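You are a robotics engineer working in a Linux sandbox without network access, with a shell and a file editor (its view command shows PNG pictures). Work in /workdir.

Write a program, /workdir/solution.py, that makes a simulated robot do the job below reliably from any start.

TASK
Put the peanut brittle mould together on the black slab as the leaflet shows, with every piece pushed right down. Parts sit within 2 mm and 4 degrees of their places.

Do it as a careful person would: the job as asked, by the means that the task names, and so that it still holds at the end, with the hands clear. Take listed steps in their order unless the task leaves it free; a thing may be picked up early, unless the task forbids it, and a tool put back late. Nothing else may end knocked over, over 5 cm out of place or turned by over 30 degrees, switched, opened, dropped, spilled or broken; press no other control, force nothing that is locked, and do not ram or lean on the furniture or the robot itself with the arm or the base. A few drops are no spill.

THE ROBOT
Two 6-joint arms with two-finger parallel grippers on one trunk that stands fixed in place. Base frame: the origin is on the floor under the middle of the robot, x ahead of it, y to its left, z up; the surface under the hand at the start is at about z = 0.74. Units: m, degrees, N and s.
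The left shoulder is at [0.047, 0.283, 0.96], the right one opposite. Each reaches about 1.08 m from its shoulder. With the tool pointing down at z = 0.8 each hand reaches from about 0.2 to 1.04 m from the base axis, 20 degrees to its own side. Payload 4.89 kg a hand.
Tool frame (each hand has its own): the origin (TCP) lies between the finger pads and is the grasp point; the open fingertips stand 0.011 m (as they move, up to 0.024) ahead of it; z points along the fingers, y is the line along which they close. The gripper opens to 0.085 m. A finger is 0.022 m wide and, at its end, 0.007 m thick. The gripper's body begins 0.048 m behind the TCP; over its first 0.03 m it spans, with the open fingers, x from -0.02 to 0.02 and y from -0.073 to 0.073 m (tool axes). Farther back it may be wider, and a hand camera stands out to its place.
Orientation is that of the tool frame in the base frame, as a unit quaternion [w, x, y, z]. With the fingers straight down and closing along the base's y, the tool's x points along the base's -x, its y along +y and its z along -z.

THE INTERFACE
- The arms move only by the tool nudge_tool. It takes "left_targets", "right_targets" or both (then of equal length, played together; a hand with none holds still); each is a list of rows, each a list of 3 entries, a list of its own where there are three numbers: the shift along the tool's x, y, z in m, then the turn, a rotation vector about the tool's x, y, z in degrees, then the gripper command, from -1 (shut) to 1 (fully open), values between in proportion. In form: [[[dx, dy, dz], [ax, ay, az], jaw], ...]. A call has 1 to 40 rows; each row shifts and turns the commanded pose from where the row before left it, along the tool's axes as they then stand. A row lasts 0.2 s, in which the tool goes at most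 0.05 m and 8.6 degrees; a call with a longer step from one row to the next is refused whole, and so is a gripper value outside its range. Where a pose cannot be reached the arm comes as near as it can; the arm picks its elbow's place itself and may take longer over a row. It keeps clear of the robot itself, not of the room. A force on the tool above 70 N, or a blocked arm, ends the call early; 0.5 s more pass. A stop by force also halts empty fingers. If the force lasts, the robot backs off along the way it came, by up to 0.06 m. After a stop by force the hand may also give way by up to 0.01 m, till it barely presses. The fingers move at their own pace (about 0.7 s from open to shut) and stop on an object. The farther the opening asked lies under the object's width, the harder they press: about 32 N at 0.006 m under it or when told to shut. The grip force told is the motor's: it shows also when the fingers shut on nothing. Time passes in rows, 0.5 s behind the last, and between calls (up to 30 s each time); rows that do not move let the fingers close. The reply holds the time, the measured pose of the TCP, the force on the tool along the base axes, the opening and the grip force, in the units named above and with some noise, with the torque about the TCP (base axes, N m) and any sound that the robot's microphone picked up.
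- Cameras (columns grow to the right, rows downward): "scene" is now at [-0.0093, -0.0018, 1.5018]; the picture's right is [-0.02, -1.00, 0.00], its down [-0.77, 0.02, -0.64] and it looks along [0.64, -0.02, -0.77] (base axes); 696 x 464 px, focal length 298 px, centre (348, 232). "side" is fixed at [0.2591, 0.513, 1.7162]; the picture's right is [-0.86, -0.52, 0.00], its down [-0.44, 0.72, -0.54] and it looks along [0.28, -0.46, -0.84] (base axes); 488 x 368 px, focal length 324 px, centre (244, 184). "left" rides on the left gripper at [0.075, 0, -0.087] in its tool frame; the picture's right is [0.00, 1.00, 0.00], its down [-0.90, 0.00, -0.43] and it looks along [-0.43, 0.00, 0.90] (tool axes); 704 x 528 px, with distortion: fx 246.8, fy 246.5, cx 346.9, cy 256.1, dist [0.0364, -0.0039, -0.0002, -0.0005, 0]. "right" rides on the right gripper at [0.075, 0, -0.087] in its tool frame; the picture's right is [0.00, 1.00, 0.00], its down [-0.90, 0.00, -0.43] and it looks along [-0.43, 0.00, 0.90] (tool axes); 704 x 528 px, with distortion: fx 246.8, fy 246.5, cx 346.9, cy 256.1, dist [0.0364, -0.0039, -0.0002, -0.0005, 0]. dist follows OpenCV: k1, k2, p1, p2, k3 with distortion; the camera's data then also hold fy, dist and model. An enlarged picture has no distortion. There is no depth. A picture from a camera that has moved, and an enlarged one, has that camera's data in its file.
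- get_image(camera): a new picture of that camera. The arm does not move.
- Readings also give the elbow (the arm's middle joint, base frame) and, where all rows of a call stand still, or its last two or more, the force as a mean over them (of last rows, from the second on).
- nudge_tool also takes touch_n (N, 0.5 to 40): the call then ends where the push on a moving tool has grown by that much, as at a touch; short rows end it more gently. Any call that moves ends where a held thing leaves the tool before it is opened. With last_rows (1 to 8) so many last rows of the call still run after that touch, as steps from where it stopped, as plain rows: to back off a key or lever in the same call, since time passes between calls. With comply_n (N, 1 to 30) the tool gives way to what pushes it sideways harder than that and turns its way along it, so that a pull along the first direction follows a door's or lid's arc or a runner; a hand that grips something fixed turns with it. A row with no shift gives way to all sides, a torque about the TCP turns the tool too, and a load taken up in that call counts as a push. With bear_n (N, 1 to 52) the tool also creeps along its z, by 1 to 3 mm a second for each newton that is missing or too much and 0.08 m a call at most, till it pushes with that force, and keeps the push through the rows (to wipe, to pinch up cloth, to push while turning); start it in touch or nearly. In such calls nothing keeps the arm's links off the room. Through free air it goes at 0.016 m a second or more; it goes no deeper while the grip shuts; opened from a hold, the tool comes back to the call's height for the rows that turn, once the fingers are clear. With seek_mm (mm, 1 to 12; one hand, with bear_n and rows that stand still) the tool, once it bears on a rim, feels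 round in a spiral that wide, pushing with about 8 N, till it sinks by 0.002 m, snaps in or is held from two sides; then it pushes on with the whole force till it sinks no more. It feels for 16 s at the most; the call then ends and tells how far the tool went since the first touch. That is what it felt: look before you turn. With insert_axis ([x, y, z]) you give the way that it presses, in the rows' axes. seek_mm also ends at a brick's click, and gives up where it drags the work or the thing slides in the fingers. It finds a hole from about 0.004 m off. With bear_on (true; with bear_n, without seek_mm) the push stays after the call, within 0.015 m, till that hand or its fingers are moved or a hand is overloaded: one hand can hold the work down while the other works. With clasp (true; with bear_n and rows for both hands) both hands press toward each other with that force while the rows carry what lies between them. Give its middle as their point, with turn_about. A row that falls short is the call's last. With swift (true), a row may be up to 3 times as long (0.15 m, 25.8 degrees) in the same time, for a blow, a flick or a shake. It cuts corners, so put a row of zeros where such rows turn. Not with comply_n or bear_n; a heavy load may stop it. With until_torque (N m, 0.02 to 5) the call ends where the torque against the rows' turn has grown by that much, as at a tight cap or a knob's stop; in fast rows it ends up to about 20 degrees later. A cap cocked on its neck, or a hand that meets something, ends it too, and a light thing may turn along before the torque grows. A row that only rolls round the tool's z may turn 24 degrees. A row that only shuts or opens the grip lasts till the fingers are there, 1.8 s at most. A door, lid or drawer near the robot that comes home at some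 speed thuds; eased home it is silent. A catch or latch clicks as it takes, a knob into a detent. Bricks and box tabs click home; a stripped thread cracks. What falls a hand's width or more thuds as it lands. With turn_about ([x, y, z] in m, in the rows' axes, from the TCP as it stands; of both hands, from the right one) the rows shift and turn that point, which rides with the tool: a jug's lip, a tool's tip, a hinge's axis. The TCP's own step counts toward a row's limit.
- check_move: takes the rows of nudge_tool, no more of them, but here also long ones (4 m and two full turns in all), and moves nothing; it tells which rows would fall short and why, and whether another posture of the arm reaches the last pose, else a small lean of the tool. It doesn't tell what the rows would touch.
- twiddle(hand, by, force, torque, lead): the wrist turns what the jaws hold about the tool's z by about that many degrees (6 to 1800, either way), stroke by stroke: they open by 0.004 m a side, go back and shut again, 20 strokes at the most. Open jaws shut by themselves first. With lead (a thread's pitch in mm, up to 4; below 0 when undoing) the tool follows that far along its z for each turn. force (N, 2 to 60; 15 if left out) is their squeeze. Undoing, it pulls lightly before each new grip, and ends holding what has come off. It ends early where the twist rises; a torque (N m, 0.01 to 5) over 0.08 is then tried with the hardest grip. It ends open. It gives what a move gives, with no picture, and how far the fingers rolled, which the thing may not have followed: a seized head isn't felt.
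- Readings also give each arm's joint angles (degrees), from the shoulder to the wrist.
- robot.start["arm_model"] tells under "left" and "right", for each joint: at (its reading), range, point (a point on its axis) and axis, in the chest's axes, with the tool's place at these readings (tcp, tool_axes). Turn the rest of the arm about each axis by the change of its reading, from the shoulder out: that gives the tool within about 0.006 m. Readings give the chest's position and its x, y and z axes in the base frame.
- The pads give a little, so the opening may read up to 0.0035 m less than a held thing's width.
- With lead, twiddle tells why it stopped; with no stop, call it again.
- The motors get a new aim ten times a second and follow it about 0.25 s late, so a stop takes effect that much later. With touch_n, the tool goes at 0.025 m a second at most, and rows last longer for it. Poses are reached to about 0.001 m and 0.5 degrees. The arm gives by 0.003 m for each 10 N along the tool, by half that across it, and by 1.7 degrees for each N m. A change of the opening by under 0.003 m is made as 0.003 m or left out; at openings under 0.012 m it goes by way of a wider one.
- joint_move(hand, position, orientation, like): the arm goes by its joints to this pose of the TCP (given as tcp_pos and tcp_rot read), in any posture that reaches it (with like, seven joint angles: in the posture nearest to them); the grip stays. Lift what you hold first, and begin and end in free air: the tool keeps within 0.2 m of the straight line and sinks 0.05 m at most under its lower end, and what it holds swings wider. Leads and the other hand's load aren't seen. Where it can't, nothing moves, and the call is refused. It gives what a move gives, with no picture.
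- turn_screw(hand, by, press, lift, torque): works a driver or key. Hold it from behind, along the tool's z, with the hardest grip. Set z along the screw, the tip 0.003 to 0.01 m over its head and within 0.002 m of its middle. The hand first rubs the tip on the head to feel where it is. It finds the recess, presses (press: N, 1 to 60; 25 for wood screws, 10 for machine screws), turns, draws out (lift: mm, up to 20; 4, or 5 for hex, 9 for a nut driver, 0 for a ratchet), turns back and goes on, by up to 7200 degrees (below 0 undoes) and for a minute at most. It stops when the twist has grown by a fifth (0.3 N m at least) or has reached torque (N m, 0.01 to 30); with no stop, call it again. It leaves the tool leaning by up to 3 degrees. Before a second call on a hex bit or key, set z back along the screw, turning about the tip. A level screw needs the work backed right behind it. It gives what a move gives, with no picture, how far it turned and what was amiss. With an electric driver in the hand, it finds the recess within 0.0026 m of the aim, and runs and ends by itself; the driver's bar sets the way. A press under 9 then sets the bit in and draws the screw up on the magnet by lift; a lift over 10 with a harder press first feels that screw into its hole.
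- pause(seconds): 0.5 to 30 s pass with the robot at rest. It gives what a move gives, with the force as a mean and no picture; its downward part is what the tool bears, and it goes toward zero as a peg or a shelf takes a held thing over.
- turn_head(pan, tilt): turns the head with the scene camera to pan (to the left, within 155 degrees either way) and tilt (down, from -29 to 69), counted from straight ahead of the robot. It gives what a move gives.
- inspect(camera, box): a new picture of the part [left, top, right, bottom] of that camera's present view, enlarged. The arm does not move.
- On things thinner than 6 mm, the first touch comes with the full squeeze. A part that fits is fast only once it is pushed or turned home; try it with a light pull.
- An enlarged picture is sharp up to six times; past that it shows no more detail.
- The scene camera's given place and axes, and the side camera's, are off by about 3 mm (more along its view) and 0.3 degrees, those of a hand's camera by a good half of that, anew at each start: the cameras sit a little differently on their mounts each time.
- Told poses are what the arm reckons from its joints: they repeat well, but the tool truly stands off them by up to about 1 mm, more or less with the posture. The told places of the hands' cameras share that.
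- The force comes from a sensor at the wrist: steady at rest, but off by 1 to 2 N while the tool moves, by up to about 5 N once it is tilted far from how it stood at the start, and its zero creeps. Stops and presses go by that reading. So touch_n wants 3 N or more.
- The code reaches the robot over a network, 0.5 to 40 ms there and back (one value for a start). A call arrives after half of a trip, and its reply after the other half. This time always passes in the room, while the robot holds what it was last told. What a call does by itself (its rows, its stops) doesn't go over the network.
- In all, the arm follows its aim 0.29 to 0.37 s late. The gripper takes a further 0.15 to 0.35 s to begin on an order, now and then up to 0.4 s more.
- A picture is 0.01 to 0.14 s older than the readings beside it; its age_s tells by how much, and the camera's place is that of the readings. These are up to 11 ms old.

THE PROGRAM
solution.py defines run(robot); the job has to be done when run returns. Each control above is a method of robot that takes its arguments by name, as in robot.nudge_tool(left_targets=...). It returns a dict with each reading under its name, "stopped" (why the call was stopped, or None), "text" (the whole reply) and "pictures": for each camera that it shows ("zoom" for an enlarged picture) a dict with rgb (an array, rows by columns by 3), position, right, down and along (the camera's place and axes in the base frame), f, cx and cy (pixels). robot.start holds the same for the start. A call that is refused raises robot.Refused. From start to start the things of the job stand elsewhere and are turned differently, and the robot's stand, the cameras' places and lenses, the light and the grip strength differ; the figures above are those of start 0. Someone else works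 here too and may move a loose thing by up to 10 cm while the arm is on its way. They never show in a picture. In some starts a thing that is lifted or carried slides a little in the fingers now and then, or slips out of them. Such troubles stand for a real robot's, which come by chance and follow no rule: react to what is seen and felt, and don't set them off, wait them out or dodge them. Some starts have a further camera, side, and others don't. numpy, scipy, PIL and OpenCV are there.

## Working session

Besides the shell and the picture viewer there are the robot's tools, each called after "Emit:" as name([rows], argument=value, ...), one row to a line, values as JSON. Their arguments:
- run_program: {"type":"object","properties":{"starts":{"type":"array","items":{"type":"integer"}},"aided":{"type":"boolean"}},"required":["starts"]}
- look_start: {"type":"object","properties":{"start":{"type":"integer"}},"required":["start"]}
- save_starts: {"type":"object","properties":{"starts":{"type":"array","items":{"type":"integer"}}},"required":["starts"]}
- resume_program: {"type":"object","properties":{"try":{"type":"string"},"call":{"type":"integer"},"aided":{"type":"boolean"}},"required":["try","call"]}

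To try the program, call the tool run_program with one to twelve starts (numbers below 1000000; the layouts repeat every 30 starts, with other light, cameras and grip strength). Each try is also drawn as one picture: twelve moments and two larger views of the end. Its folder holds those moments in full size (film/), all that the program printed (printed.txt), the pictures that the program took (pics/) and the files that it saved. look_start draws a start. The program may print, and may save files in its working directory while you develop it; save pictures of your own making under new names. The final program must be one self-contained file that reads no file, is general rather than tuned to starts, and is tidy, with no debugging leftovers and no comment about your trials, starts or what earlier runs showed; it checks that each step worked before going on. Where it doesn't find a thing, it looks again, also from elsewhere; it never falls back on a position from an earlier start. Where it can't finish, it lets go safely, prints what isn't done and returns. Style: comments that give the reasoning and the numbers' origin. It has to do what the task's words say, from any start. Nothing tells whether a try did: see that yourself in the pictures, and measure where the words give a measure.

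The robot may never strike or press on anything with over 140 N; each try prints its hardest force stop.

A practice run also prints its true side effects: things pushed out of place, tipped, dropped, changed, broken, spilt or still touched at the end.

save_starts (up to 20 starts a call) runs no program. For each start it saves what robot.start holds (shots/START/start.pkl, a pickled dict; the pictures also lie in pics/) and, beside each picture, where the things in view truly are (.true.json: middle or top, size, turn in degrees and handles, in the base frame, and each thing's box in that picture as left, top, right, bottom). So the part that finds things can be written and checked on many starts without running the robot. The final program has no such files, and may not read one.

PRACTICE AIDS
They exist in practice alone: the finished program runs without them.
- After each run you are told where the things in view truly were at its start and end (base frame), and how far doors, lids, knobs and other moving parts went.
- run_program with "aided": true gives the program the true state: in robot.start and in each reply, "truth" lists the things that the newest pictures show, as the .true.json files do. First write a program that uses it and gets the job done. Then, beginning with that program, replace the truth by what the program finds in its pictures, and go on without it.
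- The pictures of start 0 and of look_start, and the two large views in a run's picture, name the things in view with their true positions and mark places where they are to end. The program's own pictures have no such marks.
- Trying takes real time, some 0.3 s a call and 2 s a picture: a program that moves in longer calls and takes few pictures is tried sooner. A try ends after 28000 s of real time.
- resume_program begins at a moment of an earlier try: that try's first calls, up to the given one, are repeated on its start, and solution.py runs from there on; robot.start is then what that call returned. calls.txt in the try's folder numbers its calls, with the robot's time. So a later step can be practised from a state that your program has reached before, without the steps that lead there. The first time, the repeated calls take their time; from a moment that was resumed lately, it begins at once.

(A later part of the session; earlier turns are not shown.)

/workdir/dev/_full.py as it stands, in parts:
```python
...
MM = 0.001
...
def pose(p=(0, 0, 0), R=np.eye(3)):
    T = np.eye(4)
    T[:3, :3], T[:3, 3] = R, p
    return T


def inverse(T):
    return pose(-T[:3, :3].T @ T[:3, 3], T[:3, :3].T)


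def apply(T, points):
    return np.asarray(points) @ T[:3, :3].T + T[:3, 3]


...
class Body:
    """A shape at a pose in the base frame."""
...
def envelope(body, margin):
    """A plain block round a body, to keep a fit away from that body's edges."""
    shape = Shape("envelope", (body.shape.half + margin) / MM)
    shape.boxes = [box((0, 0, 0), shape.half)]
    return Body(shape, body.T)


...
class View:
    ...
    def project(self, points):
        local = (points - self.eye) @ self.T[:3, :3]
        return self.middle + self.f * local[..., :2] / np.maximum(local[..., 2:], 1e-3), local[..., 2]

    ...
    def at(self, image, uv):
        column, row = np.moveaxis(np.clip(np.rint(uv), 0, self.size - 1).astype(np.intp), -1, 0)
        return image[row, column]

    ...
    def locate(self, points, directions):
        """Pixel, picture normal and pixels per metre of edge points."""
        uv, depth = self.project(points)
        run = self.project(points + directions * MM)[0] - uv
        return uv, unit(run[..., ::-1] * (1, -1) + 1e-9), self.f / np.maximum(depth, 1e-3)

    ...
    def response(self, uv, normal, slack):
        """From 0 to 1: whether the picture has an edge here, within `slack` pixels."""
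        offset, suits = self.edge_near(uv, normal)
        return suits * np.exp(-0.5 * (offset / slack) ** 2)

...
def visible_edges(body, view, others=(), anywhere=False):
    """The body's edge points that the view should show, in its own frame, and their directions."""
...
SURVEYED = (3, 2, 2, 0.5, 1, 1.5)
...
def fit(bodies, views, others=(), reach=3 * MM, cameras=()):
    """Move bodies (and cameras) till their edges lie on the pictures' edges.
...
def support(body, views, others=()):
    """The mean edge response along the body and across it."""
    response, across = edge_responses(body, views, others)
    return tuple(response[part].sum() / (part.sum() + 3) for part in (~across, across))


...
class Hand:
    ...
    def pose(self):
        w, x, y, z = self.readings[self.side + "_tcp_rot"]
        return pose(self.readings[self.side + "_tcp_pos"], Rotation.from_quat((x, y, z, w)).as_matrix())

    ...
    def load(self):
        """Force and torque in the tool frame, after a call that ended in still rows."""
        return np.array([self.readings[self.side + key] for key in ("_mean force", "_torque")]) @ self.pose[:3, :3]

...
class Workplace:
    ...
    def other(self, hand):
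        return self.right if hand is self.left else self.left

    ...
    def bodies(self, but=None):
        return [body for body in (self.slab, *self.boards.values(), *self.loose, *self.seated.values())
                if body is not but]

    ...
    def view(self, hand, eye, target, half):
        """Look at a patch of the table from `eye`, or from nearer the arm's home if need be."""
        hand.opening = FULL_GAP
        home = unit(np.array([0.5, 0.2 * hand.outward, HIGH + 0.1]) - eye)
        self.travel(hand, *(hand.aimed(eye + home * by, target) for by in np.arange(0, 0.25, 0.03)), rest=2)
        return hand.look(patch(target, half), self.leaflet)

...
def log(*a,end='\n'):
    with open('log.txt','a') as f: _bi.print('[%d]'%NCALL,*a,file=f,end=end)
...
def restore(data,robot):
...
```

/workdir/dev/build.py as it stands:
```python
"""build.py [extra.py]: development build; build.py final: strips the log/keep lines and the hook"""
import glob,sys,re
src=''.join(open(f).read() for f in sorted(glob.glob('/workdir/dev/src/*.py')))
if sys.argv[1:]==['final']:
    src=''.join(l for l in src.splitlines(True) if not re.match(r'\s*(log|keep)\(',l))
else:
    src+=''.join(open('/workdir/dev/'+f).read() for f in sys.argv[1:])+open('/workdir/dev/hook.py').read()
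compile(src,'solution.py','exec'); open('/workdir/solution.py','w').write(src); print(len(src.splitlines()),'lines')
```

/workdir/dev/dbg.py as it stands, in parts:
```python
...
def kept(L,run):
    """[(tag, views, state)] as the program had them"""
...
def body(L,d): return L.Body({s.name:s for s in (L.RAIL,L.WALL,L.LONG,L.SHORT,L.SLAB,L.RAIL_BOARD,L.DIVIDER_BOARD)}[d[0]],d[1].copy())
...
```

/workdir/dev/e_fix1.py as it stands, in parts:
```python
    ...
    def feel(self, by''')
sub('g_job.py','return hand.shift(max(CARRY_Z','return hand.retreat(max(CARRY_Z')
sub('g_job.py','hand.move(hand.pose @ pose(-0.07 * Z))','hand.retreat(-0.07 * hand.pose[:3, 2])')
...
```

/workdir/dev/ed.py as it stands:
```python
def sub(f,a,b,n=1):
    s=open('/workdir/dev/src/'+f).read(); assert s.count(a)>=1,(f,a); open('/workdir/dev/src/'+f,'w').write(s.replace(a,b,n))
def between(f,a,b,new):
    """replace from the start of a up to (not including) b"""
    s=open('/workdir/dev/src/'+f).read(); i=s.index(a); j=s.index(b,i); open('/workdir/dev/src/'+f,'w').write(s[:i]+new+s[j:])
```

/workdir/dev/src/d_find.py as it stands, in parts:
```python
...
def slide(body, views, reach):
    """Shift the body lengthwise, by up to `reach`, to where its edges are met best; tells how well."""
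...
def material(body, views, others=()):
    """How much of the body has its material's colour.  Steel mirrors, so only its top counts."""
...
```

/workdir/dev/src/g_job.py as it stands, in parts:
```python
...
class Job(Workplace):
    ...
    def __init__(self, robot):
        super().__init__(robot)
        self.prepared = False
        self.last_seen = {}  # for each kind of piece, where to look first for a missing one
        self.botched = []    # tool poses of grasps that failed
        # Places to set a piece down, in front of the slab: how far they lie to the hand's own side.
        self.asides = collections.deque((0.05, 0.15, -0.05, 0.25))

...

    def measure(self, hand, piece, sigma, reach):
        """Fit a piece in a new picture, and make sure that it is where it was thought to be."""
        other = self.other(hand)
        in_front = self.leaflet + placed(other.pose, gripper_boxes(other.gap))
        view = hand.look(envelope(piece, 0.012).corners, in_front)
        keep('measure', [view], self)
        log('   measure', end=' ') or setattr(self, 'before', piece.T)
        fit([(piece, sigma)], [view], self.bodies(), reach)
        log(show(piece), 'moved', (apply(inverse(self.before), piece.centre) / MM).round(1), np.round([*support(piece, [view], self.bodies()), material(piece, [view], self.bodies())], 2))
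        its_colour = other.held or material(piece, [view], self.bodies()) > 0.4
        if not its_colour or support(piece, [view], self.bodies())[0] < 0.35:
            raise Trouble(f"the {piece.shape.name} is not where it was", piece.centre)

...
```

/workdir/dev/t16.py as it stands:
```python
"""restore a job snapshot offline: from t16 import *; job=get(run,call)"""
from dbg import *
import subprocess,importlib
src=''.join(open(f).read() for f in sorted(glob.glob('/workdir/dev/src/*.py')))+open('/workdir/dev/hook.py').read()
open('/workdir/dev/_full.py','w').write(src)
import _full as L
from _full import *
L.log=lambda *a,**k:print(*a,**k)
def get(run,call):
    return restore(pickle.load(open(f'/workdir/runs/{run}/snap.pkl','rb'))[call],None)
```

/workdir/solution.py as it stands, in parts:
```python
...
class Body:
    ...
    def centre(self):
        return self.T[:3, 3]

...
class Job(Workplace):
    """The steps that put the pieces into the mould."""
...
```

```bash
cd /workdir/dev; cat > t47.py <<'EOF'
"""does a lengthwise scan in the far look before a grasp tell a piece that has been moved along itself?"""
from t16 import *
def scores(body,view,ds):
    point,direction=visible_edges(body,view,anywhere=True)
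    point,direction=apply(body.T,point),direction@body.T[:3,:3].T
    normal,uv=view.locate(point,direction)[1],view.project(point+ds[:,None,None]*body.T[:3,0])[0]
    return ((view.response(uv,normal,1.3)-0.25)*(view.at(view.free,uv)>0)).sum(1)/len(point)
res=[]; ds=np.arange(-60,60.1,0.5)*MM
for d in sorted(glob.glob('/workdir/runs/'+sys.argv[1])):
    snaps=pickle.load(open(d+'/snap.pkl','rb')); last=-9
    for tag,make,state,call in kept(L,d):
        if tag!='measure': continue
        far=call-last>2; last=call
        if not far: continue
        job=restore(snaps[call-1],None); view=make()[0]
        hand=min(job.hands,key=lambda h:np.linalg.norm(h.pose[:3,3]-view.eye)); tip=apply(hand.pose,0.12*Z)
        cand=job.loose+[h.held for h in job.hands if h.held]
        piece=min(cand,key=lambda p:np.linalg.norm(np.maximum(np.abs(apply(inverse(p.T),tip))-p.shape.half,0)))
        handed=any(h.held for h in job.hands)
        fit([(piece,SURVEYED)],[view],job.bodies(),5*MM); T=piece.T
        if support(piece,[view],job.bodies())[0]<0.35: continue
        row=dict(name=d[-12:],call=call,shape=piece.shape.name,handed=handed,s0=scores(piece,view,ds),moved={})
        free=view.free.copy()
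        for by in (-45,-30,-20,20,30,45):
            piece.T=T@pose(by*MM*X); uv=view.project(envelope(piece,0.012).corners)[0]
            lo,hi=int(max(uv[:,1].min(),0)),int(uv[:,1].max()); view.free=free.copy(); view.free[:lo]=0; view.free[hi:]=0
            fit([(piece,SURVEYED)],[view],job.bodies(),5*MM)
            row['moved'][by]=(scores(piece,view,ds),apply(inverse(piece.T),T[:3,3])[0])
        res.append(row)
pickle.dump(res,open('/tmp/t47.pkl','wb'))
EOF
export OMP_NUM_THREADS=1 OPENBLAS_NUM_THREADS=1; timeout 570 python3 t47.py '06[46]_*'; cat > /tmp/r47.py <<'EOF'
import pickle,numpy as np
R=pickle.load(open('/tmp/t47.pkl','rb')); ds=np.arange(-60,60.1,0.5)
def gain(s): return s[np.abs(ds)>8].max()-s[np.abs(ds)<=8].max()
for sh in ('rail','end wall','long divider','short divider'):
    rs=[r for r in R if r['shape']==sh]
    print(sh,len(rs),'in place: gain',np.percentile([gain(r['s0']) for r in rs],[50,90,100]).round(3),'| moved',{by:np.percentile([gain(r['moved'][by][0]) for r in rs],[0,10,50]).round(3).tolist() for by in (-30,-20,20,30)})
EOF
python3 /tmp/r47.py
```

```text
rail 46 in place: gain [-0.197 -0.16  -0.026] | moved {-30: [0.028, 0.112, 0.144], -20: [0.028, 0.076, 0.178], 20: [-0.005, 0.062, 0.177], 30: [0.036, 0.093, 0.139]}
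end wall 51 in place: gain [-0.241 -0.185 -0.12 ] | moved {-30: [0.076, 0.126, 0.175], -20: [0.053, 0.128, 0.216], 20: [0.089, 0.145, 0.198], 30: [0.066, 0.098, 0.155]}
long divider 45 in place: gain [-0.014 -0.006 -0.002] | moved {-30: [0.021, 0.031, 0.05], -20: [0.015, 0.018, 0.052], 20: [-0.006, 0.028, 0.043], 30: [0.025, 0.028, 0.037]}
short divider 111 in place: gain [-0.072 -0.048 -0.017] | moved {-30: [0.015, 0.058, 0.076], -20: [-0.005, 0.051, 0.063], 20: [0.015, 0.044, 0.057], 30: [0.006, 0.051, 0.067]}
```

```bash
cd /workdir/dev; python3 - <<'EOF'
from ed import *
sub('g_job.py', """        self.botched = []    # tool poses of grasps that failed
""", """        self.botched = []    # tool poses of grasps that failed
        self.doubted = []    # places from which a piece seemed to have been moved lengthwise
""")
sub('g_job.py', """    def measure(self, hand, piece, sigma, reach):
""", '''    def moved_lengthwise(self, piece, view):
        """A piece that is moved along itself still shows its long edges, but a slide then meets more.

        Up to 10 mm do no harm.  If a survey finds it in the same place again, that is believed.
        """
        if any(np.linalg.norm(piece.centre - place) < 8 * MM for place in self.doubted):
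            return False
        near, far = (slide(Body(piece.shape, piece.T), [view], reach) for reach in (0.01, 0.06))
        moved = far > near + 0.02  # half of what 20 mm make on a long divider
        if moved:
            self.doubted.append(piece.centre)
        return moved

    def measure(self, hand, piece, sigma, reach):
''')
sub('g_job.py', """        its_colour = other.held or material(piece, [view], self.bodies()) > 0.4
        if not its_colour or support(piece, [view], self.bodies())[0] < 0.35:
""", """        there = support(piece, [view], self.bodies())[0] > 0.35
        if there and not other.held:
            there = material(piece, [view], self.bodies()) > 0.4 and not self.moved_lengthwise(piece, view)
        if not there:
""")
s=open('t47.py').read()
s=s.replace("""        if not far: continue
""","").replace("0.12*Z)","(0.12 if far else 0.037)*Z)").replace("handed=handed,s0=scores(piece,view,ds)","far=far,s0=gain(piece,view)").replace("(scores(piece,view,ds),apply(inverse(piece.T),T[:3,3])[0])","gain(piece,view)").replace("(-45,-30,-20,20,30,45)","(-40,-20,20,40)")
s=s.replace("res=[];","def gain(piece,view):\n    near,far=(slide(Body(piece.shape,piece.T),[view],r) for r in (.01,.06)); return far-near\nres=[];").replace("        fit([(piece,SURVEYED)],[view],job.bodies(),5*MM); T","        if handed: continue\n        fit([(piece,SURVEYED)],[view],job.bodies(),5*MM); T")
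open('t48.py','w').write(s)
EOF
export OMP_NUM_THREADS=1 OPENBLAS_NUM_THREADS=1; timeout 570 python3 t48.py '06[46]_*'; python3 - <<'EOF'
import pickle,numpy as np
R=pickle.load(open('/tmp/t47.pkl','rb'))
for far in (True,False):
  for sh in ('rail','end wall','long divider','short divider'):
    rs=[r for r in R if r['shape']==sh and r['far']==far]
    print('far' if far else 'near',sh,len(rs),'in place, top gains',np.sort([r['s0'] for r in rs])[-3:].round(3),'| caught',{by:round(float(np.mean([r['moved'][by]>.02 for r in rs])),2) for by in (-40,-20,20,40)},'median at 20',np.median([r['moved'][b] for r in rs for b in(20,-20)]).round(3))
EOF
```

```text
far rail 42 in place, top gains [0. 0. 0.] | caught {-40: 1.0, -20: 1.0, 20: 0.98, 40: 1.0} median at 20 0.137
far end wall 44 in place, top gains [0. 0. 0.] | caught {-40: 1.0, -20: 0.98, 20: 1.0, 40: 1.0} median at 20 0.256
far long divider 45 in place, top gains [0.005 0.006 0.017] | caught {-40: 0.64, -20: 0.71, 20: 0.96, 40: 0.96} median at 20 0.037
far short divider 106 in place, top gains [0. 0. 0.] | caught {-40: 0.99, -20: 0.98, 20: 1.0, 40: 0.94} median at 20 0.063
near rail 42 in place, top gains [0. 0. 0.] | caught {-40: 1.0, -20: 0.62, 20: 0.76, 40: 1.0} median at 20 0.046
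near end wall 44 in place, top gains [0. 0. 0.] | caught {-40: 0.95, -20: 0.93, 20: 0.93, 40: 1.0} median at 20 0.202
near long divider 44 in place, top gains [0.004 0.006 0.006] | caught {-40: 0.48, -20: 0.7, 20: 0.45, 40: 0.34} median at 20 0.024
near short divider 106 in place, top gains [0.018 0.021 0.038] | caught {-40: 0.96, -20: 0.53, 20: 0.86, 40: 0.97} median at 20 0.041
```

```bash
cd /workdir
cat > dev/x_shift.py <<'EOF'

# ---- test only: the first piece of each kind is believed to lie 25 mm along itself from where it is
_take=Job.take; _done=[]
def _shifted_take(s,hand,piece,grasp):
    if piece.shape.name not in _done and not s.other(hand).held:
        _done.append(piece.shape.name); piece.T=piece.T@pose(X*0.025*(1 if (len(_done)+round(s.slab.centre[1]/0.05))%2 else -1)); log('BELIEF SHIFTED',piece.shape.name)
    return _take(s,hand,piece,grasp)
Job.take=_shifted_take
EOF
python3 dev/build.py x_shift.py
```

```text
2144 lines
```

Emit:
run_program(starts=[274,279,285], aided=true)

```text
start 274: the program ran to its end; ended at 1428 s after 641 calls; force stops 0; side effects: none; picture: runs/069_start274/film.png
truly, at the start (base frame, m): stone slab middle [0.596, -0.035, 0.759], turned -91.0 degrees; grooved rail middle [0.63, 0.438, 0.751], turned 13.0 degrees; grooved rail middle [0.597, 0.306, 0.764], turned -179.0 degrees; long divider middle [0.598, 0.258, 0.764], turned 1.0 degrees; long divider middle [0.599, 0.214, 0.764], turned 1.0 degrees; end wall middle [0.496, -0.425, 0.764], turned 4.0 degrees; end wall middle [0.551, -0.551, 0.754], turned -32.0 degrees; short divider middle [0.575, -0.226, 0.764], turned 1.0 degrees; short divider middle [0.575, -0.265, 0.764], turned 1.0 degrees; short divider middle [0.575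, -0.304, 0.764], turned 1.0 degrees; short divider middle [0.575, -0.343, 0.764], turned 1.0 degrees; short divider middle [0.575, -0.382, 0.764], turned 1.0 degrees; divider board middle [0.575, -0.346, 0.75], turned -89.0 degrees; rail board middle [0.597, 0.288, 0.75], turned -89.0 degrees; leaflet middle [0.871, -0.042, 0.873], turned -90.0 degrees
truly, at the end (base frame, m): stone slab middle [0.598, -0.035, 0.759], turned -91.0 degrees; grooved rail middle [0.525, -0.033, 0.772], turned -91.0 degrees; grooved rail middle [0.672, -0.036, 0.772], turned -91.0 degrees; long divider middle [0.619, -0.035, 0.772], turned 89.0 degrees; long divider middle [0.578, -0.034, 0.772], turned 89.0 degrees; end wall middle [0.597, -0.143, 0.772], turned 179.0 degrees; end wall middle [0.6, 0.073, 0.772], turned -1.0 degrees; short divider middle [0.6, 0.035, 0.772], turned -1.0 degrees; short divider middle [0.599, 0.0, 0.772], turned -1.0 degrees; short divider middle [0.599, -0.035, 0.772], turned -1.0 degrees; short divider middle [0.598, -0.07, 0.772], turned -1.0 degrees; short divider middle [0.598, -0.105, 0.772], turned -1.0 degrees; rail board middle [0.597, 0.288, 0.75], turned -89.0 degrees; napkin middle [0.356, -0.729, 0.755], its own corners [[0.382, -0.704, 0.74], [0.426, -0.764, 0.759], [0.368, -0.86, 0.741], [0.245, -0.639, 0.741]], 38% lying open; divider board middle [0.563, -0.349, 0.75], turned -86.0 degrees

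start 279: the program ran to its end; ended at 1612 s after 699 calls; force stops 0; side effects: none; picture: runs/069_start279/film.png
truly, at the start (base frame, m): stone slab middle [0.602, 0.082, 0.759], turned -96.0 degrees; grooved rail middle [0.638, 0.532, 0.754], turned -5.0 degrees; grooved rail middle [0.595, 0.403, 0.764], turned 176.0 degrees; long divider middle [0.592, 0.355, 0.764], turned -4.0 degrees; long divider middle [0.589, 0.311, 0.764], turned -4.0 degrees; end wall middle [0.58, -0.46, 0.754], turned -167.0 degrees; end wall middle [0.6, -0.363, 0.764], turned 7.0 degrees; short divider middle [0.572, -0.126, 0.764], turned 7.0 degrees; short divider middle [0.576, -0.165, 0.764], turned 7.0 degrees; short divider middle [0.581, -0.203, 0.764], turned 7.0 degrees; short divider middle [0.585, -0.242, 0.764], turned 7.0 degrees; short divider middle [0.59, -0.281, 0.764], turned 7.0 degrees; divider board middle [0.586, -0.245, 0.75], turned -83.0 degrees; leaflet middle [0.87, 0.069, 0.873], turned -91.0 degrees; rail board middle [0.594, 0.385, 0.75], turned -94.0 degrees
truly, at the end (base frame, m): stone slab middle [0.605, 0.083, 0.759], turned -96.0 degrees; grooved rail middle [0.678, 0.075, 0.772], turned -96.0 degrees; grooved rail middle [0.532, 0.091, 0.772], turned 84.0 degrees; long divider middle [0.626, 0.081, 0.772], turned 84.0 degrees; long divider middle [0.584, 0.085, 0.772], turned 84.0 degrees; end wall middle [0.617, 0.19, 0.772], turned 173.0 degrees; end wall middle [0.593, -0.024, 0.772], turned -6.0 degrees; short divider middle [0.598, 0.013, 0.772], turned 174.0 degrees; short divider middle [0.613, 0.152, 0.772], turned -6.0 degrees; short divider middle [0.609, 0.118, 0.772], turned -7.0 degrees;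 short divider middle [0.605, 0.083, 0.772], turned -6.0 degrees; short divider middle [0.602, 0.048, 0.772], turned -6.0 degrees; rail board middle [0.594, 0.385, 0.75], turned -94.0 degrees; napkin middle [0.356, -0.629, 0.755], its own corners [[0.382, -0.604, 0.74], [0.426, -0.664, 0.759], [0.368, -0.76, 0.741], [0.245, -0.539, 0.741]], 38% lying open; divider board middle [0.585, -0.242, 0.75], turned -83.0 degrees

start 285: the program ran to its end; ended at 1400 s after 605 calls; force stops 0; side effects: none; picture: runs/069_start285/film.png
truly, at the start (base frame, m): stone slab middle [0.573, -0.019, 0.759], turned -92.0 degrees; grooved rail middle [0.658, 0.385, 0.762], turned 11.0 degrees; grooved rail middle [0.603, 0.296, 0.764], turned 170.0 degrees; long divider middle [0.594, 0.249, 0.764], turned -10.0 degrees; long divider middle [0.587, 0.206, 0.764], turned -10.0 degrees; end wall middle [0.577, -0.41, 0.764], turned 0.0 degrees; end wall middle [0.56, -0.512, 0.76], turned 65.0 degrees; short divider middle [0.577, -0.213, 0.764], turned 0.0 degrees; short divider middle [0.577, -0.252, 0.764], turned 0.0 degrees; short divider middle [0.577, -0.291, 0.764], turned 0.0 degrees; short divider middle [0.577, -0.33, 0.764], turned 0.0 degrees; short divider middle [0.577, -0.369, 0.764], turned 0.0 degrees; divider board middle [0.577, -0.333, 0.75], turned -90.0 degrees; rail board middle [0.6, 0.279, 0.75], turned -100.0 degrees; leaflet middle [0.87, -0.02, 0.873], turned -90.0 degrees; napkin middle [0.356, -0.729, 0.755], its own corners [[0.382, -0.704, 0.74], [0.426, -0.764, 0.759], [0.368, -0.86, 0.741], [0.245, -0.639, 0.741]], 38% lying open
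truly, at the end (base frame, m): stone slab middle [0.574, -0.019, 0.759], turned -92.0 degrees; grooved rail middle [0.648, -0.021, 0.772], turned -92.0 degrees; grooved rail middle [0.501, -0.016, 0.772], turned 88.0 degrees; long divider middle [0.595, -0.02, 0.772], turned 88.0 degrees; long divider middle [0.554, -0.018, 0.772], turned 88.0 degrees; end wall middle [0.571, -0.126, 0.772], turned -2.0 degrees; end wall middle [0.578, 0.089, 0.772], turned -2.0 degrees; short divider middle [0.572, -0.089, 0.772], turned 178.0 degrees; short divider middle [0.577, 0.051, 0.772], turned -2.0 degrees; short divider middle [0.575, 0.016, 0.772], turned -2.0 degrees; short divider middle [0.574, -0.019, 0.772], turned -2.0 degrees; short divider middle [0.573, -0.054, 0.772], turned -2.0 degrees; rail board middle [0.6, 0.279, 0.75], turned -100.0 degrees; napkin middle [0.356, -0.729, 0.755], its own corners [[0.382, -0.704, 0.74], [0.426, -0.764, 0.759], [0.368, -0.86, 0.741], [0.245, -0.639, 0.741]], 38% lying open; divider board middle [0.577, -0.33, 0.75], turned -90.0 degrees
```

```bash
cd /workdir; cp dev/final_068.py solution.py; for d in runs/069_*; do echo "== $d"; grep -E "BELIEF|TROUB|Error" $d/log.txt | cut -c1-100; grep TRUE $d/log.txt | tail -1 | cut -c1-220; done
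```

```text
== runs/069_start274
[25] BELIEF SHIFTED rail
[27] TROUBLE the rail is not where it was
[99] BELIEF SHIFTED end wall
[101] TROUBLE the end wall is not where it was
[167] TROUBLE the end wall does not come free
[260] BELIEF SHIFTED long divider
[262] TROUBLE the long divider is not where it was
[334] BELIEF SHIFTED short divider
[640]    TRUE [0.598, -0.035] r0(-0 1 0 t0) r1(-1 -0 0 t180) e2(0 0 0 t0) e3(-0 1 0 t2) l4(-0 -0 0 t1) l5(-1 1 0 t0) s6(-0 1 0 t0) s7(-0 0 0 t0) s8(-0 1 0 t0) s9(-0 1 0 t1) s10(-0 1 0 t0)
== runs/069_start279
[25] BELIEF SHIFTED rail
[27] TROUBLE the rail is not where it was
[89] BELIEF SHIFTED end wall
[91] TROUBLE the end wall is not where it was
[238] BELIEF SHIFTED long divider
[240] TROUBLE the long divider is not where it was
[318] BELIEF SHIFTED short divider
[320] TROUBLE the short divider is not where it was
[397] TROUBLE the short divider has slipped out of the fingers
[698]    TRUE [0.605, 0.083] r0(-0 0 0 t0) r1(0 -0 0 t0) e2(1 0 0 t0) e3(-1 -0 0 t1) l4(-0 0 0 t0) l5(0 -0 0 t0) s6(1 0 0 t0) s7(-0 0 0 t0) s8(0 -0 0 t1) s9(0 1 0 t1) s10(0 1 0 t1)
== runs/069_start285
[25] BELIEF SHIFTED rail
[27] TROUBLE the rail is not where it was
[89] BELIEF SHIFTED end wall
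[91] TROUBLE the end wall is not where it was
[248] BELIEF SHIFTED long divider
[250] TROUBLE the long divider is not where it was
[331] BELIEF SHIFTED short divider
[333] TROUBLE the short divider is not where it was
[604]    TRUE [0.574, -0.019] r0(-0 1 0 t0) r1(-1 -0 0 t0) e2(0 1 0 t0) e3(-1 0 0 t2) l4(0 0 0 t1) l5(-0 1 0 t1) s6(-0 1 0 t1) s7(-0 -0 0 t1) s8(0 -0 0 t0) s9(0 0 0 t0) s10(0 0 0 t0)
```

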